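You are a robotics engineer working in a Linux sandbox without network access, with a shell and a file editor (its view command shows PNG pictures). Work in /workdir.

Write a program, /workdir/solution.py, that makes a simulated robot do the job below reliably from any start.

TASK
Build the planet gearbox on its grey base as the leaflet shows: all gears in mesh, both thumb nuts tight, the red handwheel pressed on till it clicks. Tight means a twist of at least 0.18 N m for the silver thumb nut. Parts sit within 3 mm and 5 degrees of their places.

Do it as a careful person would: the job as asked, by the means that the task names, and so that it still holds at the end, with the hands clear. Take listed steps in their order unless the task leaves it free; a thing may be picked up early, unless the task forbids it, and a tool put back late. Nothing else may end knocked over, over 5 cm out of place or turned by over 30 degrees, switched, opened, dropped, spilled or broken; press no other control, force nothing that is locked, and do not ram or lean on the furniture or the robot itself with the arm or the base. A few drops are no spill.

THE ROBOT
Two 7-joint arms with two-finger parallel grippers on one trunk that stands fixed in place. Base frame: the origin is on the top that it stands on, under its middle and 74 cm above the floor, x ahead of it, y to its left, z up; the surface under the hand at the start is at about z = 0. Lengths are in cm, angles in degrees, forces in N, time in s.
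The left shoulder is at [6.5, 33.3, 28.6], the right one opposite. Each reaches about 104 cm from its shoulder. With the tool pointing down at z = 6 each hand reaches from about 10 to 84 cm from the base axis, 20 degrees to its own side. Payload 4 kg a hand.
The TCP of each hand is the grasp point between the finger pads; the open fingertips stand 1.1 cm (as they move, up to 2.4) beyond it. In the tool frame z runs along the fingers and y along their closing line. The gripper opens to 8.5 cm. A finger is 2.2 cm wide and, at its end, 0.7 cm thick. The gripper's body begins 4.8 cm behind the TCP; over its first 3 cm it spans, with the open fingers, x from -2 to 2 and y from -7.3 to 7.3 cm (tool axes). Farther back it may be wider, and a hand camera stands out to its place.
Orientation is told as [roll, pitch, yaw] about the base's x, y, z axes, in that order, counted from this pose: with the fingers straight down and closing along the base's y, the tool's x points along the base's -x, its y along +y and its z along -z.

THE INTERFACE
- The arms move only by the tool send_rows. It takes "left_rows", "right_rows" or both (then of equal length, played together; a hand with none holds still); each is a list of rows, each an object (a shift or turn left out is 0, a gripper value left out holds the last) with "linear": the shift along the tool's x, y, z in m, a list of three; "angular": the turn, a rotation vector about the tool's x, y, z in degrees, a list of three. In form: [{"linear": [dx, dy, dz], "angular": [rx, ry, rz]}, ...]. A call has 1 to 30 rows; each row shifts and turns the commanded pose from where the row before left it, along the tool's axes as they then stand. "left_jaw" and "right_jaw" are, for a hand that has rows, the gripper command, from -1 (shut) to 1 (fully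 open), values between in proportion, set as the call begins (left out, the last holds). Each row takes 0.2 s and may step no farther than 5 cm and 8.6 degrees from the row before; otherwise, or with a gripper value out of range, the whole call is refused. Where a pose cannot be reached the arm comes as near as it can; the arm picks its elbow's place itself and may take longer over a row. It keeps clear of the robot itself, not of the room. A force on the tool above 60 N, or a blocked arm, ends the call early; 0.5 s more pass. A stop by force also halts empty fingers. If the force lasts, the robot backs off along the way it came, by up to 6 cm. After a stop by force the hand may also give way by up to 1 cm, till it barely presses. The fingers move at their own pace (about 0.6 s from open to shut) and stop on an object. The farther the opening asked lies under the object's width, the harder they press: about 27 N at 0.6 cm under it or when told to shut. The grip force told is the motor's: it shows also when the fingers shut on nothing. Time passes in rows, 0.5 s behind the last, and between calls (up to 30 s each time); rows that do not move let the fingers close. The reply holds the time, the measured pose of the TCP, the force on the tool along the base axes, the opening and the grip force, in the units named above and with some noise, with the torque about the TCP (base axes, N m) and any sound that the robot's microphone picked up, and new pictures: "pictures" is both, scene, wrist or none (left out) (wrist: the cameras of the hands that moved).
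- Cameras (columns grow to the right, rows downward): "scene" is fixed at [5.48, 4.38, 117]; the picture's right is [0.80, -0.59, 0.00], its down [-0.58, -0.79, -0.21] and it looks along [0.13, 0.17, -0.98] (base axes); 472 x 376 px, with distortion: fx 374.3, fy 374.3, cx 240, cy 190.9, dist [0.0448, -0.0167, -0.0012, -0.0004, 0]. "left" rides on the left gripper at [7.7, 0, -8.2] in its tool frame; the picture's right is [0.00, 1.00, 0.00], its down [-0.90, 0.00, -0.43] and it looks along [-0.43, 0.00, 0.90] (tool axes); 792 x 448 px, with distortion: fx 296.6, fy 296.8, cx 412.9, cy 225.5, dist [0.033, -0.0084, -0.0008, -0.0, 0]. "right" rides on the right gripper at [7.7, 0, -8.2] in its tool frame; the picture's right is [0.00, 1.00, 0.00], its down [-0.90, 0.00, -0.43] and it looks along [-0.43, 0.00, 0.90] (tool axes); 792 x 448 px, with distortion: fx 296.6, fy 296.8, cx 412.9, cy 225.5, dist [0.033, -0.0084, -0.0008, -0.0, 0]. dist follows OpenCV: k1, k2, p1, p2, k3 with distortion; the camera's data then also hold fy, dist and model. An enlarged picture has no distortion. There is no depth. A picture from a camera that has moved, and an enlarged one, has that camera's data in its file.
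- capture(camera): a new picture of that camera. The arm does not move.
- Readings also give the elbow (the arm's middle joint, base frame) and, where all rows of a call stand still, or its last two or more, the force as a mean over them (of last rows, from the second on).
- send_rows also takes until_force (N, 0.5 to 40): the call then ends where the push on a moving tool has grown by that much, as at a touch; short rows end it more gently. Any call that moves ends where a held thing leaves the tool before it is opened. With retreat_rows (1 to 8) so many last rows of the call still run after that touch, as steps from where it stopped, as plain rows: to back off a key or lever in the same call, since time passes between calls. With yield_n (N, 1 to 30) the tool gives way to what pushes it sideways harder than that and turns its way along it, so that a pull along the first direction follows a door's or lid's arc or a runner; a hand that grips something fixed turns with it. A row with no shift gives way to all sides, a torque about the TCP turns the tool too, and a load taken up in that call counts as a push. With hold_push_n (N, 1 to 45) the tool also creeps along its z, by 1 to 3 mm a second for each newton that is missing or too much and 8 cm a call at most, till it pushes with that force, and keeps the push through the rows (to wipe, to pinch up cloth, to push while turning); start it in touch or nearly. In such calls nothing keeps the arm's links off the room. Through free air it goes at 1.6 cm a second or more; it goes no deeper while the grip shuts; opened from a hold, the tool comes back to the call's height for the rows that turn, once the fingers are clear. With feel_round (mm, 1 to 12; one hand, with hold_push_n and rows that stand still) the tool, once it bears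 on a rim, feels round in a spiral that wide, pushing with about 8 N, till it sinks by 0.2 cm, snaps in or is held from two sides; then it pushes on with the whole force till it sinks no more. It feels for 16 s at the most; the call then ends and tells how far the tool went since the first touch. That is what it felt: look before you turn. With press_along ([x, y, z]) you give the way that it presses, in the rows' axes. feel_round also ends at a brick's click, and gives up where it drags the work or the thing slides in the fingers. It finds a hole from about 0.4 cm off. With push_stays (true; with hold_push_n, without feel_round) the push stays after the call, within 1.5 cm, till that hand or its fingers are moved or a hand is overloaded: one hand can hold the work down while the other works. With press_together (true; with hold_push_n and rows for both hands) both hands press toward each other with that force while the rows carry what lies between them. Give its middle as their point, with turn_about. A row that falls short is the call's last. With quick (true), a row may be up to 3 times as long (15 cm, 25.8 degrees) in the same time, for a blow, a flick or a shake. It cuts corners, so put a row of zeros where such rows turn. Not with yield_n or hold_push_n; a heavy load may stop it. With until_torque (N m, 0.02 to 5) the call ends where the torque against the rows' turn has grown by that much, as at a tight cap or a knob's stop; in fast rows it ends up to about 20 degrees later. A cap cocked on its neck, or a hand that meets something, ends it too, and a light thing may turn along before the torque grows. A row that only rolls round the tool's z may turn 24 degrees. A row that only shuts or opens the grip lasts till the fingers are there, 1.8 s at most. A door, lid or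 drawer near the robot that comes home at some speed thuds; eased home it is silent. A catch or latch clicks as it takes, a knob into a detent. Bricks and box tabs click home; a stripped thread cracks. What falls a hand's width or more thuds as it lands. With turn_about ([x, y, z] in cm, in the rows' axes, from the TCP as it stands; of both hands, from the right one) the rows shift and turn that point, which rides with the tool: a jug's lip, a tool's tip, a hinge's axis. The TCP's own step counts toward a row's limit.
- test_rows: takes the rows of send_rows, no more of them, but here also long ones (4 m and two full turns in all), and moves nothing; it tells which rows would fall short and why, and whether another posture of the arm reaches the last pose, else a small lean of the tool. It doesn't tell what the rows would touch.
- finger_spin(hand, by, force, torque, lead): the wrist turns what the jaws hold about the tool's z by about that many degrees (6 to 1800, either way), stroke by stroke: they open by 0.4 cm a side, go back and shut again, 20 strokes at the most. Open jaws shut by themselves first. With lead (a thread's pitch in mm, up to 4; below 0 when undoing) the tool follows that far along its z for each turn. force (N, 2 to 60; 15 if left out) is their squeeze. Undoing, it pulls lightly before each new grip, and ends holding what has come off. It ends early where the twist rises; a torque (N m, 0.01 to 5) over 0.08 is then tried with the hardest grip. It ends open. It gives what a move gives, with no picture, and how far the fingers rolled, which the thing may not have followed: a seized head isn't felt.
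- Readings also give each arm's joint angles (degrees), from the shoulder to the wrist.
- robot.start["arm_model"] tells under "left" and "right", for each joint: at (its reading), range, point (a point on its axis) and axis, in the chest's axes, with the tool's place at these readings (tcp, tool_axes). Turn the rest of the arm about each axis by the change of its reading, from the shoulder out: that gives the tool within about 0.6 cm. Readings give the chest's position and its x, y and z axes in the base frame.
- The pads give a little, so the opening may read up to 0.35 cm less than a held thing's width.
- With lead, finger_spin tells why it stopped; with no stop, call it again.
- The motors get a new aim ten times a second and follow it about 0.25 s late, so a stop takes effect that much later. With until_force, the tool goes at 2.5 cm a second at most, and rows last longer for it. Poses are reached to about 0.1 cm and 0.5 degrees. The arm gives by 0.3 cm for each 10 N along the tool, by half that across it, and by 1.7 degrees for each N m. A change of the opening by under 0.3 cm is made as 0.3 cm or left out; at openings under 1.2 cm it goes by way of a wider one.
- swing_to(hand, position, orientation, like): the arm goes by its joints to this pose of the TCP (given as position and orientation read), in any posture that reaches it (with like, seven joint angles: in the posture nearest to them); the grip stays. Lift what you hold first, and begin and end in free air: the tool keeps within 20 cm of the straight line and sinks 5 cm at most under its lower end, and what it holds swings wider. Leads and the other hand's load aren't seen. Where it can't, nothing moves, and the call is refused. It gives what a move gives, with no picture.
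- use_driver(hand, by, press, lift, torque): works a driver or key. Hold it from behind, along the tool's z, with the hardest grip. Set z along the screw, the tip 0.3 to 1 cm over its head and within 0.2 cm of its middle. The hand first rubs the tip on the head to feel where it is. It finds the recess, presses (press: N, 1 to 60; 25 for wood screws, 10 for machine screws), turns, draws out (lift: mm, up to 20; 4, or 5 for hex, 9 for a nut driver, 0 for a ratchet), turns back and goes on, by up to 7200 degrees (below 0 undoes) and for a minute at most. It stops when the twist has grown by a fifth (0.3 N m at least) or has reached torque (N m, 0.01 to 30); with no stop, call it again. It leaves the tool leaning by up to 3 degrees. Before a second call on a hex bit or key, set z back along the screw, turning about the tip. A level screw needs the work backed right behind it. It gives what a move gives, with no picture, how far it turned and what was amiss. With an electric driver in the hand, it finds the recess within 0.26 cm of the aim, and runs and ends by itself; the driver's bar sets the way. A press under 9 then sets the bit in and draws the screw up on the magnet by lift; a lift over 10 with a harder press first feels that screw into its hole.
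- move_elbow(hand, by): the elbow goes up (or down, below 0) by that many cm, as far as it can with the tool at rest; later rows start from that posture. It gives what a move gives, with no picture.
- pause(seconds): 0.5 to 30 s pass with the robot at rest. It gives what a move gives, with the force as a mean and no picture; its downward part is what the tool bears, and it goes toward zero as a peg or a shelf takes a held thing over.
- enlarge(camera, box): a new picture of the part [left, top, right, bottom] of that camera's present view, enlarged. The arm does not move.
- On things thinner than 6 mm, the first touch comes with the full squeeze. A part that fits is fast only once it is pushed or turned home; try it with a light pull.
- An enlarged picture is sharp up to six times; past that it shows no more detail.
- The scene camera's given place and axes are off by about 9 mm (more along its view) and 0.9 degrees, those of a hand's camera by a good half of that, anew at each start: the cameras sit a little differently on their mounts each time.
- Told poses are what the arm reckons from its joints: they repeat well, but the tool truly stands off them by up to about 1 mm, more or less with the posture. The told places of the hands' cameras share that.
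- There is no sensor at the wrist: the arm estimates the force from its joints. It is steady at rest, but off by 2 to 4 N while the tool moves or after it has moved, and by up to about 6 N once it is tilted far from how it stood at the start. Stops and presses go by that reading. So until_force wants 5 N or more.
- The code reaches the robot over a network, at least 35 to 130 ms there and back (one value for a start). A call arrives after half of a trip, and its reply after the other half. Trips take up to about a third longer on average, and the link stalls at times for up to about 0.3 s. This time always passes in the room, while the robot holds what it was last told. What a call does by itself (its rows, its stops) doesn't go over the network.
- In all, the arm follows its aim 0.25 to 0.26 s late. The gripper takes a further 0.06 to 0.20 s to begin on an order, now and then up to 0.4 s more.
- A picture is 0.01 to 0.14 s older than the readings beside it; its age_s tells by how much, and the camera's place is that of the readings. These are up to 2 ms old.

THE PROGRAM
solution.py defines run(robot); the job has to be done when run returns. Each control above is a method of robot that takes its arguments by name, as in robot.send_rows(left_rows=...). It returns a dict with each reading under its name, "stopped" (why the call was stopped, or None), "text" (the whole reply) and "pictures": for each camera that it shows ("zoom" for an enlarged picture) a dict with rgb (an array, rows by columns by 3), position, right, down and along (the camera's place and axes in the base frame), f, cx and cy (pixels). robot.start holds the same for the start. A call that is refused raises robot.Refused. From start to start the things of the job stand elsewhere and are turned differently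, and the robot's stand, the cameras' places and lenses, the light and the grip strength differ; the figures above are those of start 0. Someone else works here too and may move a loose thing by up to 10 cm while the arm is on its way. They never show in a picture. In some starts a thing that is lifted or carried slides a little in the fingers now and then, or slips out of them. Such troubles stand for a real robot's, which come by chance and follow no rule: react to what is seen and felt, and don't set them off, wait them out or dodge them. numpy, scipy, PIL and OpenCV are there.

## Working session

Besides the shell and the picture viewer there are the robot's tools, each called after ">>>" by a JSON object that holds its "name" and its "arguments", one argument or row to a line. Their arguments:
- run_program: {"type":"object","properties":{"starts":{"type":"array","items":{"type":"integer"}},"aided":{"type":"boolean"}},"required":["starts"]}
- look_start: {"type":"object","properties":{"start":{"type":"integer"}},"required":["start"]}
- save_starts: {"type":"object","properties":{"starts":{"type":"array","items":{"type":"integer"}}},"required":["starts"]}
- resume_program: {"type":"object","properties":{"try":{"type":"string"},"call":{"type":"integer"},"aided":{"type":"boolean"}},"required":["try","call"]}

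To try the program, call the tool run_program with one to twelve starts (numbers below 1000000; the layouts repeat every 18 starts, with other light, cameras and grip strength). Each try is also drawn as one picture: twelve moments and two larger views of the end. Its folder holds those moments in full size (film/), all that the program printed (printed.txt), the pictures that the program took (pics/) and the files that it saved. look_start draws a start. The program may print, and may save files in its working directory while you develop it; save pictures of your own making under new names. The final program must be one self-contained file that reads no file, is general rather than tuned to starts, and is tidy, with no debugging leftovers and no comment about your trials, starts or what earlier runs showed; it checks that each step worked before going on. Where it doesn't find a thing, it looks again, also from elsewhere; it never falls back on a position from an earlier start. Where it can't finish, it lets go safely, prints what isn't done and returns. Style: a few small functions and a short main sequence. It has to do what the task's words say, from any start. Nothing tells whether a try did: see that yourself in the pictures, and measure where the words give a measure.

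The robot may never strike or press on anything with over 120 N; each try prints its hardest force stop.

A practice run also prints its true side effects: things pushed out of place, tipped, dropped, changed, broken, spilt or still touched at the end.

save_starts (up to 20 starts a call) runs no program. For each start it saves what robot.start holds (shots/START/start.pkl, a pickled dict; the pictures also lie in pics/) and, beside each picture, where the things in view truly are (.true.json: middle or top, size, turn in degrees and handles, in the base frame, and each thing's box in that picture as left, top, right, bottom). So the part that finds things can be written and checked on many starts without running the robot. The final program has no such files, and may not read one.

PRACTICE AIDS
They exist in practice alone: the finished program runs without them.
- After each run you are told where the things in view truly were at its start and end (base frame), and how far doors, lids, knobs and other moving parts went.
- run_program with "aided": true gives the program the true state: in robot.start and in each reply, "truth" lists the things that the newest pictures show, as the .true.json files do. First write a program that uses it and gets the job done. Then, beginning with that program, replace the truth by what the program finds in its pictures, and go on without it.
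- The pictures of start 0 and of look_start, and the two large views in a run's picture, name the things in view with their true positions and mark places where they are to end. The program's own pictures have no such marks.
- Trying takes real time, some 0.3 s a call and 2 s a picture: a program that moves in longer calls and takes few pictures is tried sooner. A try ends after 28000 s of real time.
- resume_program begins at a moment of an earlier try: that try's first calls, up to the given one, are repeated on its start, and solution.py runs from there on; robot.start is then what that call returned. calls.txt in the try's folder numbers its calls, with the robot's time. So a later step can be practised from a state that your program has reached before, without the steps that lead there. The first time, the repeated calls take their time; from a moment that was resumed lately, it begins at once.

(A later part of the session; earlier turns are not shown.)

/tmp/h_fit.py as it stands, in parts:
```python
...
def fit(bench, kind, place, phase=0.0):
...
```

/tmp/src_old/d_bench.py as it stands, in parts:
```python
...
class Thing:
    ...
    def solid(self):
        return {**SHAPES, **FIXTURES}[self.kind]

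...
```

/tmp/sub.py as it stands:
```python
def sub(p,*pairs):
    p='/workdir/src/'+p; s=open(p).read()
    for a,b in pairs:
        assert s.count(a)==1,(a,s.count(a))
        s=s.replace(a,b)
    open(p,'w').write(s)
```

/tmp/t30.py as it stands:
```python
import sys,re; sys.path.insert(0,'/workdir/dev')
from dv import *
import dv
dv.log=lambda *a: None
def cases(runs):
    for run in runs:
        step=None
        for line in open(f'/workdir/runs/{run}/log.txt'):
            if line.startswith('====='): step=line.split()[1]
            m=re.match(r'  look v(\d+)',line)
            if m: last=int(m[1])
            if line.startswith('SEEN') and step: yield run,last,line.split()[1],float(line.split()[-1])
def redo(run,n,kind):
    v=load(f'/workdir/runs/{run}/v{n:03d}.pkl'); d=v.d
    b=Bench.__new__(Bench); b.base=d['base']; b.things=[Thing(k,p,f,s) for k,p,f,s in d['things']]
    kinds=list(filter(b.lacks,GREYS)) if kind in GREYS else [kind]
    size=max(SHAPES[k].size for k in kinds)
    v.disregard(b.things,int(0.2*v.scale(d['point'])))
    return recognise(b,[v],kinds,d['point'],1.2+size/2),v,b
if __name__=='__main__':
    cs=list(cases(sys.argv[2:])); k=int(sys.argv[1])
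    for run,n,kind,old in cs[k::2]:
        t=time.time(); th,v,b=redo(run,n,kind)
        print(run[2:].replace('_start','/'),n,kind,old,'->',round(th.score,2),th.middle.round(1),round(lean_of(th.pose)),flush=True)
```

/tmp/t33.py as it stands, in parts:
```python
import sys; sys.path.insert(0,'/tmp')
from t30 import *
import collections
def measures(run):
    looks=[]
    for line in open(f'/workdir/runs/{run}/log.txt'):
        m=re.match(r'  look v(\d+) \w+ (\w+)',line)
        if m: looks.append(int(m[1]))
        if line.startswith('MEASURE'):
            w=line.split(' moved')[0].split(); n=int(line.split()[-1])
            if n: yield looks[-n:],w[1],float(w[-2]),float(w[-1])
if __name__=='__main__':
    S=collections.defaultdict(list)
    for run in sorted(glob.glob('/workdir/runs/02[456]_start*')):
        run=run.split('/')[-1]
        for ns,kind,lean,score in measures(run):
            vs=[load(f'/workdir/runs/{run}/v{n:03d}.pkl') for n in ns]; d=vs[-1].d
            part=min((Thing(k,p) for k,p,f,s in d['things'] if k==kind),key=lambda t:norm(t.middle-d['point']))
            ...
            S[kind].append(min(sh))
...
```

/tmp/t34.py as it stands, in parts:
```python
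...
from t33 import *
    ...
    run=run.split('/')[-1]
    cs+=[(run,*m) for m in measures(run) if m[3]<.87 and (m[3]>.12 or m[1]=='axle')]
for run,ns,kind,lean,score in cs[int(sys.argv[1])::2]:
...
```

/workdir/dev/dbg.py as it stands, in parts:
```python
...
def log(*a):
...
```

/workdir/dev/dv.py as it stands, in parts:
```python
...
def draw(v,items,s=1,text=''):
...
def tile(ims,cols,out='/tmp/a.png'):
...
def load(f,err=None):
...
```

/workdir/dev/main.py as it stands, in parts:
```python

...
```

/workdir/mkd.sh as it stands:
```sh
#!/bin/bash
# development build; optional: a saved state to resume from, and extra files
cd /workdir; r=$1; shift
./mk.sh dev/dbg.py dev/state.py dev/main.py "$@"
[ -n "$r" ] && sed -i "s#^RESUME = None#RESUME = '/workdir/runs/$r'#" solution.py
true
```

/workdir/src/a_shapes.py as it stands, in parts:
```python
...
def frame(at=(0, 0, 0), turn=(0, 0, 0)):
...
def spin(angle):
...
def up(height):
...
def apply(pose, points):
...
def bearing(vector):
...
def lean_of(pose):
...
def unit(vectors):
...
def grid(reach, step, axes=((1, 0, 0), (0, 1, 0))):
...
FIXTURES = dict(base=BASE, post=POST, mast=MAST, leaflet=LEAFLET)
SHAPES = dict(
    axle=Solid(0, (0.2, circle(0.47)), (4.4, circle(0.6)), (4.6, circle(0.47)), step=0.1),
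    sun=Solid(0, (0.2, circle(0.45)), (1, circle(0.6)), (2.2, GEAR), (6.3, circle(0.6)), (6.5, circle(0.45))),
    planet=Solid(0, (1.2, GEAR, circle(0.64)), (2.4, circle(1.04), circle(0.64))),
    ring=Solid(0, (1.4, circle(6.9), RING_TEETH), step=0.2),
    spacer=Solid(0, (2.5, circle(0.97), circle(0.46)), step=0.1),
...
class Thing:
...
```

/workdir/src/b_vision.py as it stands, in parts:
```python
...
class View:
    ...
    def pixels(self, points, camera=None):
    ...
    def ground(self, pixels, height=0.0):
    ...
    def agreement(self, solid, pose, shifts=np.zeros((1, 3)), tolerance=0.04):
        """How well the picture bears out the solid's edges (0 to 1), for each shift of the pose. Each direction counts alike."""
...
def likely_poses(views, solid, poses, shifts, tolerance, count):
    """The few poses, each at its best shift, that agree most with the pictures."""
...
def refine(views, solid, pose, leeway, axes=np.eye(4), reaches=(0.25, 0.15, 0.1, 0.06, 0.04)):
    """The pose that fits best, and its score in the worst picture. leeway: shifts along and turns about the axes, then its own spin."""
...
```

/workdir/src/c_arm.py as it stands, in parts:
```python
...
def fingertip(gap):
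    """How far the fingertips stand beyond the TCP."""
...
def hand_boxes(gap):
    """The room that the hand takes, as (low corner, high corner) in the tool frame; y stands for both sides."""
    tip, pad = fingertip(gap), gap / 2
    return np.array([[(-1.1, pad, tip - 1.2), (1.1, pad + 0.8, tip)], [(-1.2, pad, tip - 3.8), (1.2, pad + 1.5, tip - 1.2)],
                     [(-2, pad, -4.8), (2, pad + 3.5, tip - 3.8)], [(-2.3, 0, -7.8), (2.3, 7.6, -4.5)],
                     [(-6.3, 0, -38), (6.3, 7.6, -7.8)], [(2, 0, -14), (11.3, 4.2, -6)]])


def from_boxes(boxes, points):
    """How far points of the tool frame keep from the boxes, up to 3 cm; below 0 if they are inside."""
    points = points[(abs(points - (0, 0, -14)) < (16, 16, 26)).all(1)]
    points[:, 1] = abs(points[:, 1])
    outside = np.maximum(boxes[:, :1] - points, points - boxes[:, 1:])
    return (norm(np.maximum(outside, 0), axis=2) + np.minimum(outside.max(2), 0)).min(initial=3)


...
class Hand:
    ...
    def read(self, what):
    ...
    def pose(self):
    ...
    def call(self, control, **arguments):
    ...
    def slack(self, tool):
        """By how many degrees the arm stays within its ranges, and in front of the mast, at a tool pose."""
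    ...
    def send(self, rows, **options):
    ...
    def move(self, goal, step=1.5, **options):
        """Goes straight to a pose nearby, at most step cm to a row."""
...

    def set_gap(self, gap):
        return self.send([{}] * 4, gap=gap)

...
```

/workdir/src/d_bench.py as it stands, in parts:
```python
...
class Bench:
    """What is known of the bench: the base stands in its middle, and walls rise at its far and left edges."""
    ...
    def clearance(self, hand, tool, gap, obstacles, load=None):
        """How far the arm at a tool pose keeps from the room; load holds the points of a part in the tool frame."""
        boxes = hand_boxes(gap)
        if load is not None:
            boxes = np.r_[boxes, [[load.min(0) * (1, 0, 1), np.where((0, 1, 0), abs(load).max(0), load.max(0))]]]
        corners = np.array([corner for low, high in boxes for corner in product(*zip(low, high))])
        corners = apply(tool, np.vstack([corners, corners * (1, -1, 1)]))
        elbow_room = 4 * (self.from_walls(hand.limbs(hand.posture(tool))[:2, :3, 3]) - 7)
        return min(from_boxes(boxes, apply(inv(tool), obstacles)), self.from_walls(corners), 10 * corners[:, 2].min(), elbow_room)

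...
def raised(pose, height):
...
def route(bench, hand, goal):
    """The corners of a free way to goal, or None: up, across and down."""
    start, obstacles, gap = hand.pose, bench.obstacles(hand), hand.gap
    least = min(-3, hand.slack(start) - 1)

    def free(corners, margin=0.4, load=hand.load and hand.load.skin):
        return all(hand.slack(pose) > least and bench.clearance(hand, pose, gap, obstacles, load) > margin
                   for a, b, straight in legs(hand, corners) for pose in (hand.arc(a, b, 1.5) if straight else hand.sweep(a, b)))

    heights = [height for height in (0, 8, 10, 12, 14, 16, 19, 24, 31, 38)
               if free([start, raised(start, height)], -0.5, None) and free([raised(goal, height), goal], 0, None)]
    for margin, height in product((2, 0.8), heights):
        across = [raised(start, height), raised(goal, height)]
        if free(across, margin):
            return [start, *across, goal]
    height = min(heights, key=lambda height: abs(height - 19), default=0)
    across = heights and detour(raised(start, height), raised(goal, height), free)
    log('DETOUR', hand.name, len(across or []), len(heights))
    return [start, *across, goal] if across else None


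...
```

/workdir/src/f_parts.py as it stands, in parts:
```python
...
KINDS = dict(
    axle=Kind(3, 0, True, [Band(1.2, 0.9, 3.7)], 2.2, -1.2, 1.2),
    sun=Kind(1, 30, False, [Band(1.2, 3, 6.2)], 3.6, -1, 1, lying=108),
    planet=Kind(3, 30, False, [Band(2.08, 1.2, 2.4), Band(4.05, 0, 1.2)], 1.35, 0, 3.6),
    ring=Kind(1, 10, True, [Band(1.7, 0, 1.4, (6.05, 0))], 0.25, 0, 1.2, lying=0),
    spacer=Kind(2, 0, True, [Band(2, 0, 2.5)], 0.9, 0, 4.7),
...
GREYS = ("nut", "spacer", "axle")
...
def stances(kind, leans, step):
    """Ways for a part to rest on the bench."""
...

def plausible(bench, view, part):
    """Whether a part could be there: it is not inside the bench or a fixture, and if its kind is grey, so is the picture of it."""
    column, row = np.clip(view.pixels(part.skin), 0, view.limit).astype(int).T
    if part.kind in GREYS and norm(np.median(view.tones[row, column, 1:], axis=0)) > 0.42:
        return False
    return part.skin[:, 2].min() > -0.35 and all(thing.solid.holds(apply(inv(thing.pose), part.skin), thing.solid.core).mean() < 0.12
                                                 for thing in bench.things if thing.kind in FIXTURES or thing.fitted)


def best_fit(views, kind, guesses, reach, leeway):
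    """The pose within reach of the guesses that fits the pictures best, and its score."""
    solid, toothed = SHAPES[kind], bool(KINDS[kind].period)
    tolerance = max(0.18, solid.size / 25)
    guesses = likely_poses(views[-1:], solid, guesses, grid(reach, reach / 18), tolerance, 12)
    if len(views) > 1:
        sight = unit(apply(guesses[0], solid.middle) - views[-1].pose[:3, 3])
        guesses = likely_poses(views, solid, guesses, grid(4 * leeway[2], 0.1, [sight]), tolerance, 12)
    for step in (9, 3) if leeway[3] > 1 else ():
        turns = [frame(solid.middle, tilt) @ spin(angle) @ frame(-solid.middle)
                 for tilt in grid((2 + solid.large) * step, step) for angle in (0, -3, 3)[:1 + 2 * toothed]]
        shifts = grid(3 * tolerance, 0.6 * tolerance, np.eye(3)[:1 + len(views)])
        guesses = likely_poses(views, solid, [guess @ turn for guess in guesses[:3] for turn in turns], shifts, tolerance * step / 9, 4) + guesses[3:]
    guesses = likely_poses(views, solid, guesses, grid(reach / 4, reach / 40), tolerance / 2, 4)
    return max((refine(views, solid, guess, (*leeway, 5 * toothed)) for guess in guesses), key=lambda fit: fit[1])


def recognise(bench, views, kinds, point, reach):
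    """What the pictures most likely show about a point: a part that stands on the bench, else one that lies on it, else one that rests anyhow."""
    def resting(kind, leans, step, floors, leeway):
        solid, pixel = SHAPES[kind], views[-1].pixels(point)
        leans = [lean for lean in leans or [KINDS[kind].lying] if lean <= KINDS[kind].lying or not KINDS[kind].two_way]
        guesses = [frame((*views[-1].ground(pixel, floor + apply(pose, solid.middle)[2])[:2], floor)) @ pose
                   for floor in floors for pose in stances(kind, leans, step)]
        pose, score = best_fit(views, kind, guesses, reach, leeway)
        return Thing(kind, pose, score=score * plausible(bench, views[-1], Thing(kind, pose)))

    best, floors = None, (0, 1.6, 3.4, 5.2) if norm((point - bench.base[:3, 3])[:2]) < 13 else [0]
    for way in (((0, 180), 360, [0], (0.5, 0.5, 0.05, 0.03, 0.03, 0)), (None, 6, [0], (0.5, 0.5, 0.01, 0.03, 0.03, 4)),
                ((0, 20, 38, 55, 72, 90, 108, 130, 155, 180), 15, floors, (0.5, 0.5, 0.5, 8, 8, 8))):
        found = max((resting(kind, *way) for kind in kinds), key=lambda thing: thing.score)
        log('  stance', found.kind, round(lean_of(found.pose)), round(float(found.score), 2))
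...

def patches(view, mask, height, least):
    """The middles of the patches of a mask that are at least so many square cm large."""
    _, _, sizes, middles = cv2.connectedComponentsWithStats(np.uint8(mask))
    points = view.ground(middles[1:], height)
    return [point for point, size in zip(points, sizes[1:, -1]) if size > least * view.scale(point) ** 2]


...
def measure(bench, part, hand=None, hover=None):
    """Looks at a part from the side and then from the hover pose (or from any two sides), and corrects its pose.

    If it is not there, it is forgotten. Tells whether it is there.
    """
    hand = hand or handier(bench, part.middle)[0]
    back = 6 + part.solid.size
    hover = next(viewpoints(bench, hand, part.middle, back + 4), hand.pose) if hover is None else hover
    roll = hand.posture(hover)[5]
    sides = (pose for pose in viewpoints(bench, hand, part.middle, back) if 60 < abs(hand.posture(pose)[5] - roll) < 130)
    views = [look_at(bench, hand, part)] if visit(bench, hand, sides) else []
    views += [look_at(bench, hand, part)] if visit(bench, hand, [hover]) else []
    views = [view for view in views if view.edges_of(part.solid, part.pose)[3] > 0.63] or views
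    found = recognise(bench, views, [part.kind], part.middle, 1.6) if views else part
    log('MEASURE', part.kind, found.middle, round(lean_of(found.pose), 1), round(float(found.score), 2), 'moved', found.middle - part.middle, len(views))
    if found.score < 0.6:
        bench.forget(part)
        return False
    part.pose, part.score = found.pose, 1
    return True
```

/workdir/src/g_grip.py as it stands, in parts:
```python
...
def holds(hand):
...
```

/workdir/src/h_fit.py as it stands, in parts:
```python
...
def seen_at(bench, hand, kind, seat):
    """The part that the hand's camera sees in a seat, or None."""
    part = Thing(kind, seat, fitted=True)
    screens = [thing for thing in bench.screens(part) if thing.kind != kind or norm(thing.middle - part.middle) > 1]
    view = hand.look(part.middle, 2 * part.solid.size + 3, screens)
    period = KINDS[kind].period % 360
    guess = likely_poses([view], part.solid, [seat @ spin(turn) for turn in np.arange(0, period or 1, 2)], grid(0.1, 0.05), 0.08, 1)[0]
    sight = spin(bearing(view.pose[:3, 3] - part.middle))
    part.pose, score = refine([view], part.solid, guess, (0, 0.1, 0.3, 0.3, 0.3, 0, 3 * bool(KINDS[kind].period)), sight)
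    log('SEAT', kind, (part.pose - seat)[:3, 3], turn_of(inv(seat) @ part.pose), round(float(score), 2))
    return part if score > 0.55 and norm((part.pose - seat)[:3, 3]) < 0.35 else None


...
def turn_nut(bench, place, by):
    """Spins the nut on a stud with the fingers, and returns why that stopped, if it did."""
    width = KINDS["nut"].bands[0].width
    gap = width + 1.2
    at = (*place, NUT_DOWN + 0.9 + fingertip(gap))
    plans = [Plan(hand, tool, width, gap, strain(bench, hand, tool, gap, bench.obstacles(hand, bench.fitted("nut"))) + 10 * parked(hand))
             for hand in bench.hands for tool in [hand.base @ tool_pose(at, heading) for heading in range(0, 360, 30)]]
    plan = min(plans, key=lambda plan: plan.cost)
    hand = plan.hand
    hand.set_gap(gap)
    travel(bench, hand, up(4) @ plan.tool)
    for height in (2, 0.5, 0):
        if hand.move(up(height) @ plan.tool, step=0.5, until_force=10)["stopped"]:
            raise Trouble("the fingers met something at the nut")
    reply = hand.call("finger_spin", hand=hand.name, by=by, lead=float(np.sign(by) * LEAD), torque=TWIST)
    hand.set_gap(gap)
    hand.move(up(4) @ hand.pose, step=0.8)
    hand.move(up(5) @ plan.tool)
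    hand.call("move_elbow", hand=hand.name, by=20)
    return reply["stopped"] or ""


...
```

```bash
cd /workdir; export OMP_NUM_THREADS=1 OPENBLAS_NUM_THREADS=1; cat > /tmp/t35.py <<'E'
import sys; sys.path.insert(0,'/tmp')
from t33 import *
_pl=dv.plausible; _lp=dv.likely_poses
def pl(b,v,p):
    r=_pl(b,v,p); print('  pl',r,p.middle,round(lean_of(p.pose)),round(bearing(p.pose[:,2])),[round(v.agreement(p.solid,p.pose)[0],2) for v in VS]); LAST[:]=[p]; return r
def lp(views,solid,poses,shifts,tol,count):
    r=_lp(views,solid,poses,shifts,tol,count)
    if os.environ.get('V'): print('   lp',len(poses),tol.round(2) if hasattr(tol,'round') else round(tol,2),[(round(lean_of(p)),round(bearing(p[:,2])),round(apply(p,solid.middle)[2],1).item()) for p in r[:5]])
    return r
dv.plausible=pl; dv.likely_poses=lp; LAST=[]; ims=[]
for a in sys.argv[1:]:
    r,s,n,kind=a.split('/'); n=int(n)
    VS=vs=[load(f'/workdir/runs/0{r}_start{s}/v{k:03d}.pkl') for k in (n-1,n)]; d=vs[-1].d
    b=Bench.__new__(Bench); b.base=d['base']; b.things=[Thing(k,p,f,s) for k,p,f,s in d['things']]
    print(a,d['point']); th=recognise(b,vs,[kind],d['point'],1.6)
    ims+=[draw(v,[(LAST[0].solid,LAST[0].pose)],.5,a) for v in vs]
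tile(ims,2)
E
V=1 python3 /tmp/t35.py 26/36/125/sun 26/36/86/axle 26/36/97/axle | cut -c1-150
```

```text
26/36/125/sun [48.64 14.82  1.69]
   lp 12 0.18 [(0, 0, 3.2), (0, 0, 3.2), (0, 0, 3.2), (0, 0, 3.2), (0, 0, 3.2)]
   lp 12 0.18 [(0, 0, 3.2), (0, 0, 3.2), (0, 0, 3.1), (0, 0, 3.1), (0, 0, 3.1)]
   lp 12 0.09 [(0, 0, 3.2), (0, 0, 3.1), (0, 0, 3.2), (0, 0, 3.1)]
  pl True [47.74 14.89  3.15] 0 -109 [np.float64(0.28), np.float64(0.39)]
   lp 180 0.18 [(108, 12, 1.6), (108, 6, 1.6), (108, 6, 1.6), (108, 0, 1.6), (108, 6, 1.6)]
   lp 12 0.18 [(108, 6, 1.6), (108, 0, 1.6), (108, 12, 1.6), (108, 6, 1.6), (108, 18, 1.6)]
   lp 12 0.09 [(108, 6, 1.6), (108, 0, 1.6), (108, 6, 1.6), (108, 6, 1.6)]
  pl True [48.43 14.71  1.58] 108 4 [np.float64(0.62), np.float64(0.59)]
   lp 588 0.18 [(38, 180, 3.0), (38, 165, 3.0), (20, -150, 3.2), (38, 180, 3.0), (38, -150, 3.0)]
   lp 12 0.18 [(38, -15, 3.5), (55, 0, 2.6), (20, 180, 3.5), (20, 165, 3.8), (20, -150, 3.4)]
   lp 225 0.18 [(50, 9, 3.0), (69, 16, 2.7), (50, 9, 3.0), (69, 16, 2.6)]
   lp 225 0.06 [(77, 13, 2.2), (74, 11, 2.4), (75, 18, 2.8), (71, 10, 2.2)]
   lp 14 0.09 [(75, 18, 2.8), (74, 11, 2.4), (20, -150, 3.4), (77, 13, 2.2)]
  pl True [48.95 15.11  2.32] 78 12 [np.float64(0.44), np.float64(0.44)]
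26/36/86/axle [30.17 14.9   3.76]
   lp 1 0.18 [(0, 0, 2.3)]
   lp 1 0.18 [(0, 0, 2.5)]
   lp 1 0.09 [(0, 0, 2.5)]
  pl False [28.79 12.75  2.46] 0 -28 [np.float64(0.11), np.float64(0.01)]
   lp 60 0.18 [(90, 72, 0.6), (90, 78, 0.6), (90, 66, 0.6), (90, 90, 0.6), (90, -102, 0.6)]
   lp 12 0.18 [(90, -108, 0.6), (90, 60, 0.6), (90, -90, 0.6), (90, -96, 0.6), (90, 90, 0.6)]
   lp 12 0.09 [(90, -90, 0.6), (90, -108, 0.6), (90, -96, 0.6), (90, 90, 0.6)]
  pl False [27.53 13.87  0.6 ] 90 -107 [np.float64(0.2), np.float64(0.16)]
   lp 484 0.18 [(72, 150, 2.8), (90, 150, 2.2), (90, -30, 2.2), (90, -15, 2.2), (90, 165, 2.2)]
   lp 12 0.18 [(72, 150, 2.0), (90, -15, 2.6), (90, 165, 2.1), (90, 150, 1.7), (90, -30, 1.6)]
   lp 75 0.18 [(108, -34, 2.2), (90, 159, 1.6), (72, 150, 1.6), (81, 156, 1.9)]
   lp 75 0.06 [(105, -30, 2.4), (108, -30, 2.4), (102, -27, 1.7), (84, 156, 2.0)]
   lp 14 0.09 [(102, -27, 1.7), (84, 156, 2.0), (81, 156, 1.9), (105, -30, 2.4)]
  pl False [30.   15.45  2.03] 86 158 [np.float64(0.86), np.float64(0.89)]
26/36/97/axle [30.07 15.52  2.32]
   lp 1 0.18 [(0, 0, 2.3)]
   lp 1 0.18 [(0, 0, 2.2)]
   lp 1 0.09 [(0, 0, 2.2)]
  pl False [31.5  14.84  2.29] 0 -114 [np.float64(0.27), np.float64(0.61)]
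   lp 60 0.18 [(90, 12, 0.6), (90, 6, 0.6), (90, -168, 0.6), (90, 18, 0.6), (90, -174, 0.6)]
   lp 12 0.18 [(90, 0, 0.6), (90, 12, 0.6), (90, 6, 0.6), (90, -168, 0.6), (90, -174, 0.6)]
   lp 12 0.09 [(90, 0, 0.6), (90, 6, 0.6), (90, 12, 0.6), (90, -174, 0.6)]
  pl False [27.52 17.09  0.6 ] 90 -1 [np.float64(0.0), np.float64(0.2)]
   lp 484 0.18 [(20, -30, 3.9), (0, 0, 3.9), (72, 165, 4.6), (38, 165, 3.7), (55, 165, 3.3)]
   lp 12 0.18 [(20, -30, 3.4), (72, 165, 2.6), (0, 0, 3.6), (20, -15, 3.8), (55, 165, 2.5)]
   lp 75 0.18 [(9, 180, 3.6), (11, -30, 3.8), (20, -27, 3.1), (13, 135, 3.7)]
   lp 75 0.06 [(12, -166, 3.8), (15, -169, 3.8), (20, -27, 2.9), (13, -153, 3.8)]
   lp 14 0.09 [(20, -15, 3.8), (20, -27, 2.9), (13, 135, 3.7), (90, 165, 5.4)]
  pl False [33.29 14.19  2.96] 22 -30 [np.float64(0.47), np.float64(0.46)]
```

View /tmp/a.png

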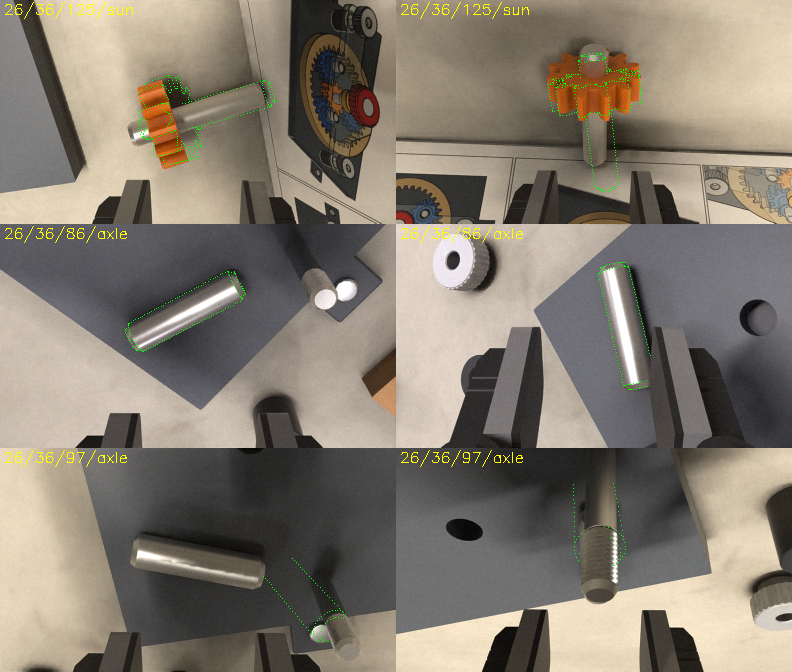

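```bash
cd /workdir; export OMP_NUM_THREADS=1 OPENBLAS_NUM_THREADS=1; python3 - <<'E'
import sys,re; sys.path.insert(0,'/tmp')
from sub import sub
s=open('/workdir/src/f_parts.py').read()
a=s.index('def plausible('); b=s.index('def patches(')
new='''def plausible(bench, view, part):
    """Whether a part could be there: it is not inside the bench or the gearbox, and if its kind is grey, so is the picture of it."""
    column, row = np.clip(view.pixels(part.skin), 0, view.limit).astype(int).T
    if part.kind in GREYS and norm(np.median(view.tones[row, column, 1:], axis=0)) > 0.42:
        return False
    skin = part.skin + (0, 0, 0.35)
    return skin[:, 2].min() > 0 and all(thing.solid.holds(apply(inv(thing.pose), skin), thing.solid.core).mean() < 0.12
                                        for thing in bench.things if thing.kind in FIXTURES or thing.fitted)


def tilted(views, kind, guesses, tolerance):
    """The poses near the guesses, tilted and turned about their middles, that agree most with the pictures."""
    solid, angles = SHAPES[kind], (0, -3, 3) if KINDS[kind].period else [0]
    shifts = grid(3 * tolerance, 0.6 * tolerance, np.eye(3)[:1 + len(views)])
    for step in (9, 3):
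        turns = [frame(solid.middle, tilt) @ spin(angle) @ frame(-solid.middle)
                 for tilt, angle in product(grid((2 + solid.large) * step, step), angles)]
        guesses = likely_poses(views, solid, [guess @ turn for guess in guesses for turn in turns], shifts, tolerance * step / 9, 3)
    return guesses


def best_fit(views, kind, guesses, reach, leeway, hints):
    """The pose within reach of the guesses (or near the hints, if it may tilt) that fits the pictures best, and its score."""
    solid = SHAPES[kind]
    tolerance = max(0.18, solid.size / 25)
    guesses = likely_poses(views[-1:], solid, guesses, grid(reach, reach / 18), tolerance, 12)
    if len(views) > 1:
        sight = unit(apply(guesses[0], solid.middle) - views[-1].pose[:3, 3])
        guesses = likely_poses(views, solid, guesses, grid(4 * leeway[2], 0.1, [sight]), tolerance, 12)
    if leeway[3] > 1:
        guesses += tilted(views, kind, guesses[:3] + hints, tolerance) + hints
    guesses = likely_poses(views, solid, guesses, grid(reach / 4, reach / 40), tolerance / 2, 4)
    return max((refine(views, solid, guess, (*leeway, 5 * bool(KINDS[kind].period))) for guess in guesses), key=lambda fit: fit[1])


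def recognise(bench, views, kinds, point, reach, hints=()):
    """What the pictures most likely show about a point: a part that stands on the bench, else one that lies on it, else one that rests anyhow."""
    def resting(kind, leans, step, floors, leeway):
        solid, pixel, lying = SHAPES[kind], views[-1].pixels(point), KINDS[kind].lying
        leans = [lean for lean in leans or [lying] if lean <= lying or not KINDS[kind].two_way]
        guesses = [frame((*views[-1].ground(pixel, floor + apply(pose, solid.middle)[2])[:2], floor)) @ pose
                   for floor in floors for pose in stances(kind, leans, step)]
        pose, score = best_fit(views, kind, guesses, reach, leeway, [hint.pose for hint in (*hints, best) if hint and hint.kind == kind])
        return Thing(kind, pose, score=score * plausible(bench, views[-1], Thing(kind, pose)))

    best, floors = None, (0, 1.6, 3.4, 5.2) if norm((point - bench.base[:3, 3])[:2]) < 13 else [0]
    for way in (((0, 180), 360, [0], (0.5, 0.5, 0.05, 0.03, 0.03, 0)), (None, 6, [0], (0.5, 0.5, 0.01, 0.03, 0.03, 4)),
                ((0, 20, 38, 55, 72, 90, 108, 130, 155, 180), 15, floors, (0.5, 0.5, 0.5, 8, 8, 8))):
        found = max((resting(kind, *way) for kind in kinds), key=lambda thing: thing.score)
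        log('  stance', found.kind, round(lean_of(found.pose)), round(float(found.score), 2))
        best = best if best and found.score < best.score + 0.08 else found
        if best.score > 0.86:
            break
    return best


'''
open('/workdir/src/f_parts.py','w').write(s[:a]+new+s[b:])
sub('f_parts.py',("recognise(bench, views, [part.kind], part.middle, 1.6) if views","recognise(bench, views, [part.kind], part.middle, 1.6, [part]) if views"))
sub('c_arm.py',
('''    """The room that the hand takes, as (low corner, high corner) in the tool frame; y stands for both sides."""
    tip, pad = fingertip(gap), gap / 2
    return np.array([[(-1.1, pad, tip - 1.2), (1.1, pad + 0.8, tip)], [(-1.2, pad, tip - 3.8), (1.2, pad + 1.5, tip - 1.2)],
                     [(-2, pad, -4.8), (2, pad + 3.5, tip - 3.8)], [(-2.3, 0, -7.8), (2.3, 7.6, -4.5)],
                     [(-6.3, 0, -38), (6.3, 7.6, -7.8)], [(2, 0, -14), (11.3, 4.2, -6)]])
''','''    """The room that the hand takes, as (low corner, high corner) in the tool frame."""
    tip, pad = fingertip(gap), gap / 2
    finger = np.array([[(-1.1, pad, tip - 1.2), (1.1, pad + 0.8, tip)], [(-1.2, pad, tip - 3.8), (1.2, pad + 1.5, tip - 1.2)],
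                       [(-2, pad, -4.8), (2, pad + 3.5, tip - 3.8)]])
    body = [[(-2.3, -7.6, -7.8), (2.3, 7.6, -4.5)], [(-6.3, -7.6, -38), (6.3, 7.6, -7.8)], [(2, -4.2, -14), (11.3, 4.2, -6)]]
    return np.vstack([finger, np.sort(finger * (1, -1, 1), axis=1), body])
'''),
("    points[:, 1] = abs(points[:, 1])\n",""),
('''    def set_gap(self, gap):''','''    def unwind(self, roll):
        """Turns the tool about its z by as much as the last joint stands off this reading."""
        turn = self.side * (self.read("joint angles")[6] - roll)
        return self.send([dict(angular=[0, 0, turn / 20])] * 20 + [{}] * 2)

    def set_gap(self, gap):'''))
sub('d_bench.py',
('''        if load is not None:
            boxes = np.r_[boxes, [[load.min(0) * (1, 0, 1), np.where((0, 1, 0), abs(load).max(0), load.max(0))]]]
        corners = np.array([corner for low, high in boxes for corner in product(*zip(low, high))])
        corners = apply(tool, np.vstack([corners, corners * (1, -1, 1)]))
''','''        corners = [corner for low, high in boxes for corner in product(*zip(low, high))]
        if load is not None:
            boxes, corners = np.r_[boxes, [[load.min(0), load.max(0)]]], np.r_[corners, load]
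        corners = apply(tool, corners)
'''),
('''    least = min(-3, hand.slack(start) - 1)

    def free(corners, margin=0.4, load=hand.load and hand.load.skin):
''','''    least, load = min(-3, hand.slack(start) - 1), hand.load and hand.load.skin
    narrowest = np.clip(bench.clearance(hand, raised(start, 19), gap, obstacles, load) - 0.1, -0.3, 0.4)

    def free(corners, margin=narrowest, load=load):
'''))
sub('h_fit.py',
('''    reply = hand.call("finger_spin",''','''    roll = hand.read("joint angles")[6]
    reply = hand.call("finger_spin",'''),
('''    hand.move(up(4) @ hand.pose, step=0.8)
    hand.move(up(5) @ plan.tool)
    hand.call("move_elbow", hand=hand.name, by=20)
''','''    hand.move(up(4) @ hand.pose, step=0.8)
    hand.unwind(roll)
    hand.move(up(5) @ plan.tool)
    hand.call("move_elbow", hand=hand.name, by=20)
'''),
("return part if score > 0.55 and","return part if score > 0.62 and"))
E
sed -i "s/th=recognise(b,vs,\[kind\],d\['point'\],1.6)/th=recognise(b,vs,[kind],d['point'],1.6,[part])/; s/if m\[3\]<.87 and/if m[3]<.76 and/" /tmp/t34.py
(timeout 575 python3 /tmp/t34.py 0 > /tmp/o0.txt 2>&1 &  timeout 575 python3 /tmp/t34.py 1 > /tmp/o1.txt 2>&1; wait); sort -k3,3 -k1,1 -k2,2n /tmp/o0.txt /tmp/o1.txt | cut -c1-70 | head -100; grep -h -A4 "finge0" runs/026_start3[0-5]/log.txt | grep "finge\|move_" | sed 's/.*\] g//' | cut -c1-130 | paste - - | sed 's/{.fingers.*strokes.: [0-9]*}//' | cut -c1-200 | head -30
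```

```text
23/7 66 axle 86.4 0.66 -> 0.7 90 z 0.6 1 3 s
23/7 78 axle 74.1 0.74 -> 0.77 90 z 0.6 1 3 s
24/15 44 axle 0.0 0.0 -> 0.0 0 z 2.12 2 5 s
24/15 46 axle 90.0 0.34 -> 0.45 24 z 3.99 2 6 s
24/2 59 axle 0.0 0.7 -> 0.7 0 z 2.31 2 11 s
25/19 82 axle 0.0 0.75 -> 0.75 0 z 2.25 2 6 s
25/29 94 axle 0.0 0.0 -> 0.0 0 z 2.4 2 4 s
26/32 40 axle 0.0 0.3 -> 0.59 90 z 0.6 2 4 s
26/34 81 axle 89.3 0.32 -> 0.76 89 z 2.23 1 6 s
26/34 88 axle 0.0 0.0 -> 0.8 90 z 2.21 1 6 s
26/34 92 axle 0.0 0.0 -> 0.9 89 z 2.24 2 11 s
26/36 51 axle 0.0 0.0 -> 0.0 0 z 2.1 2 5 s
26/36 77 axle 0.0 0.0 -> 0.88 90 z 2.28 1 7 s
26/36 86 axle 0.0 0.0 -> 0.88 94 z 2.03 2 9 s
26/36 90 axle 0.0 0.0 -> 0.83 90 z 2.32 2 10 s
26/36 97 axle 0.0 0.0 -> 0.76 91 z 2.2 2 11 s
26/36 101 axle 56.0 0.24 -> 0.88 90 z 2.24 1 7 s
26/36 105 axle 0.0 0.0 -> 0.87 90 z 2.28 1 7 s
24/4 78 planet 180.0 0.13 -> 0.13 180 z 0.96 2 25 s
23/0 178 plate 0.0 0.16 -> 0.22 0 z 0.4 1 9 s
25/22 246 plate 2.1 0.56 -> 0.91 16 z 3.21 2 39 s
25/22 269 plate 6.5 0.73 -> 0.95 16 z 3.2 2 36 s
25/29 171 plate 9.2 0.65 -> 0.83 15 z 1.72 2 37 s
25/22 120 sun 90.0 0.71 -> 0.82 86 z 2.14 2 23 s
26/36 125 sun 90.0 0.53 -> 0.78 100 z 1.78 2 24 s
26/36 129 sun 103.3 0.74 -> 0.85 100 z 1.82 2 23 s
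26/36 131 sun 90.0 0.58 -> 0.86 100 z 1.79 2 23 s
26/36 135 sun 90.0 0.62 -> 0.83 100 z 1.79 2 23 s
26/36 137 sun 90.0 0.57 -> 0.81 100 z 1.8 2 24 s
26/36 141 sun 90.0 0.57 -> 0.85 98 z 1.8 2 24 s
26/36 145 sun 90.0 0.62 -> 0.77 100 z 1.83 2 24 s
26/36 147 sun 90.0 0.58 -> 0.81 100 z 1.73 2 24 s
26/36 151 sun 90.0 0.65 -> 0.82 100 z 1.82 2 25 s
26/36 153 sun 90.0 0.59 -> 0.81 100 z 1.78 2 24 s
26/36 159 sun 90.0 0.54 -> 0.86 100 z 1.79 2 23 s
26/36 165 sun 90.0 0.59 -> 0.82 100 z 1.82 2 23 s
26/36 171 sun 90.0 0.6 -> 0.82 99 z 1.79 2 23 s
26/36 184 sun 109.0 0.59 -> 0.77 108 z 1.58 2 21 s
26/36 188 sun 107.4 0.6 -> 0.79 108 z 1.59 2 18 s
26/36 192 sun 108.2 0.54 -> 0.74 108 z 1.59 2 20 s
25/22 356 wheel 55.1 0.36 -> 0.0 180 z 1.4 2 16 s
 3.87 0.1 j [37, 58, -49, 77, 46, 66, 158]  	 3.85 0.1 j [61, 44, 1, 74, -1, 62, 31]  {'left hand out of reach, approached as far as the arm can': 'row 1'}
 3.93 0.0 j [36, 58, -50, 77, 45, 64, 159]  	 3.93 0.0 j [52, 45, -14, 74, 11, 62, 22]  {'left hand out of reach, approached as far as the arm can': 'row 1'}
 4.0 0.0 j [51, 49, -17, 76, 16, 57, 48] the twist at the wrist rose to the torque asked for {'fingers rolled': 418.0, 'strokes': 	 4.0 0.1 j [54, 45, -11, 74, 9, 62, 23]  {'left hand out of reach, ap
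 3.93 0.1 j [82, 43, 50, 106, -41, 51, -173]  	 3.93 0.1 j [90, 88, 119, 104, -80, 118, -175]  {'right hand out of reach, approached as far as the arm can': 'row 1'}
 3.87 0.1 j [82, 43, 49, 107, -42, 50, -173]  	 3.87 0.1 j [90, 88, 119, 105, -81, 117, -175]  {'right hand out of reach, approached as far as the arm can': 'row 1'}
 4.0 0.0 j [81, 42, 48, 106, -40, 50, -121] the twist at the wrist rose to the torque asked for {'fingers rolled': 214.0, 'strokes	 4.0 0.0 j [90, 88, 119, 104, -80, 118, -175]  {'right hand out of re
 4.05 0.2 j [83, 45, 49, 102, -42, 53, -175]  	 4.05 0.0 j [91, 88, 119, 101, -83, 117, -175]  {'right hand out of reach, approached as far as the arm can': 'row 1'}
 3.88 0.1 j [82, 45, 49, 102, -42, 54, -175]  	 3.88 0.0 j [91, 88, 118, 100, -83, 117, -175]  {'right hand out of reach, approached as far as the arm can': 'row 1'}
 4.08 0.1 j [70, 39, 29, 102, -26, 46, -79] it turns too hard, or the strokes slip, at about 0.31 N m {'fingers rolled': 308.0, 's	 4.08 0.0 j [48, 32, -6, 98, 4, 50, 34]  {'right hand out of reach, a
 3.88 0.1 j [77, 55, 32, 67, -29, 64, -165]  	 3.88 0.0 j [91, 80, 102, 66, -85, 104, -176]  {'right hand out of reach, approached as far as the arm can': 'row 1'}
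 3.91 0.0 j [77, 56, 32, 66, -29, 66, -165]  	 3.91 0.1 j [91, 80, 102, 65, -85, 105, -175]  {'right hand out of reach, approached as far as the arm can': 'row 1'}
 4.01 0.0 j [63, 53, 1, 65, -1, 62, -28] the twist at the wrist rose to the torque asked for {'fingers rolled': 570.0, 'strokes': 	 4.01 0.1 j [57, 51, -12, 62, 10, 69, 21]  {'right hand out of reach,
 4.03 0.1 j [22, 54, -57, 96, 51, 60, 164]  
 4.0 0.1 j [23, 53, -56, 95, 50, 60, 165]  
 4.03 0.1 j [53, 34, -2, 94, 1, 52, 36]  {'left hand out of reach, approached as far as the arm can': 'row 1'}	 4.0 0.1 j [27, 48, -46, 95, 40, 55, 120] it turns too hard, or the strokes slip, at abou
 4.0 0.1 j [50, 35, -6, 93, 4, 52, 33]  {'left hand out of reach, approached as far as the arm can': 'row 1'}	 4.0 0.0 j [-5, 47, -65, 120, 57, 52, 166]  
 4.03 0.1 j [-5, 47, -65, 120, 58, 52, 167]  
 4.03 0.2 j [31, 28, -9, 122, 9, 30, 5]  	 4.03 0.1 j [21, 23, -22, 117, 12, 42, 40]  {'left hand out of reach, approached as far as the arm can': 'row 1'}
 4.03 0.0 j [11, 33, -36, 121, 32, 36, 79]  	 4.03 0.1 j [32, 21, -7, 118, 4, 40, 49]  {'left hand out of reach, approached as far as the arm can': 'row 1'}
 4.0 0.1 j [22, 29, -22, 121, 21, 34, 48] the twist at the wrist rose to the torque asked for {'fingers rolled': 538.0, 'strokes':	 4.0 0.1 j [20, 23, -22, 117, 12, 42, 40]  {'left hand out of reach, 
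 4.04 0.1 j [7, 50, -62, 111, 55, 56, 163]  
 4.0 0.0 j [20, 38, -37, 111, 33, 42, 79]  	 4.0 0.0 j [38, 27, -11, 108, 6, 45, 38]  {'left hand out of reach, approached as far as the arm can': 'row 1'}
 4.0 0.1 j [42, 32, -5, 112, 4, 37, 52] the twist at the wrist rose to the torque asked for 	 4.0 0.0 j [44, 26, -3, 109, 1, 45, 43]  {'left hand out of reach, approached as far as the arm can': 'row 
 3.92 0.1 j [-22, 43, -66, 129, 59, 48, 166]  	 3.92 0.1 j [0, 18, -28, 126, 13, 39, 53]  {'left hand out of reach, approached as far as the arm can': 'row 1'}
 3.92 0.1 j [-22, 43, -66, 129, 59, 48, 166]  	 3.92 0.1 j [-4, 19, -32, 126, 16, 40, 51]  {'left hand out of reach, approached as far as the arm can': 'row 1'}
 4.0 0.1 j [6, 26, -22, 130, 19, 28, 61] the twist at the wrist rose to the torque asked for {'fingers rolled': 430.0, 'strokes': 	 4.0 0.0 j [3, 18, -24, 126, 11, 39, 56]  {'left hand out of reach, a
 4.02 0.1 j [25, 53, -60, 101, 53, 60, 165]  
 3.94 0.0 j [46, 38, -21, 102, 19, 43, 50] the twist at the wrist rose to the torque asked for {'fingers rolled': 373.0, 'strokes'	 3.94 0.1 j [50, 32, -14, 99, 10, 50, 23]  {'left hand out of reach, 
 3.94 0.0 j [87, 46, 42, 95, -37, 54, -172]  	 3.94 0.0 j [103, 75, 100, 93, -75, 99, -175]  {'right hand out of reach, approached as far as the arm can': 'row 1'}
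 4.1 0.1 j [86, 46, 41, 94, -36, 54, -172]  {'stops so far': 1, 'fingers rolled': 890.0, 'strokes': 6}	 3.94 0.1 j [79, 42, 27, 94, -24, 49, -120] the twist at the wrist rose to the torque asked for {
```

```bash
cd /workdir; export OMP_NUM_THREADS=1 OPENBLAS_NUM_THREADS=1; timeout 400 python3 /tmp/fuzz.py 0:16:2 2>&1 | tail -14 | cut -c1-160; ./mkd.sh "" dev/drop.py; python3 -c "import ast;ast.parse(open('solution.py').read())"
```

```text
ok 0 0 nut 90 [30.  6.] holder 0.4 nuL15 >90 nuR30 >0 nuL0 14 s
ok 2 7 nut 180 [44. 15.] base 0.9 DRAW !no nut is to be found wher nuL50 >90 nuR33 >0 nuR12 23 s
ok 4 14 bush 0 [ 39. -12.] holder 1.8 buR0 11 s
ok 6 12 ring 0 [19. 19.] post 6.7 riR0 7 s
ok 8 0 bush 65 [  4. -12.] mast 5.6 buL15 >90 buR52 >0 buL0 18 s
ok 10 7 nut 180 [ 30. -27.] holder 1.8 nuL50 >90 nuR33 >0 nuR12 12 s
ok 12 14 spacer 90 [ 22. -20.] nut 7.8 spL30 >0 spL0 7 s
ok 14 12 axle 90 [ 14. -33.] post 0.9 axL30 >180 axL12 9 s
1640 solution.py
```

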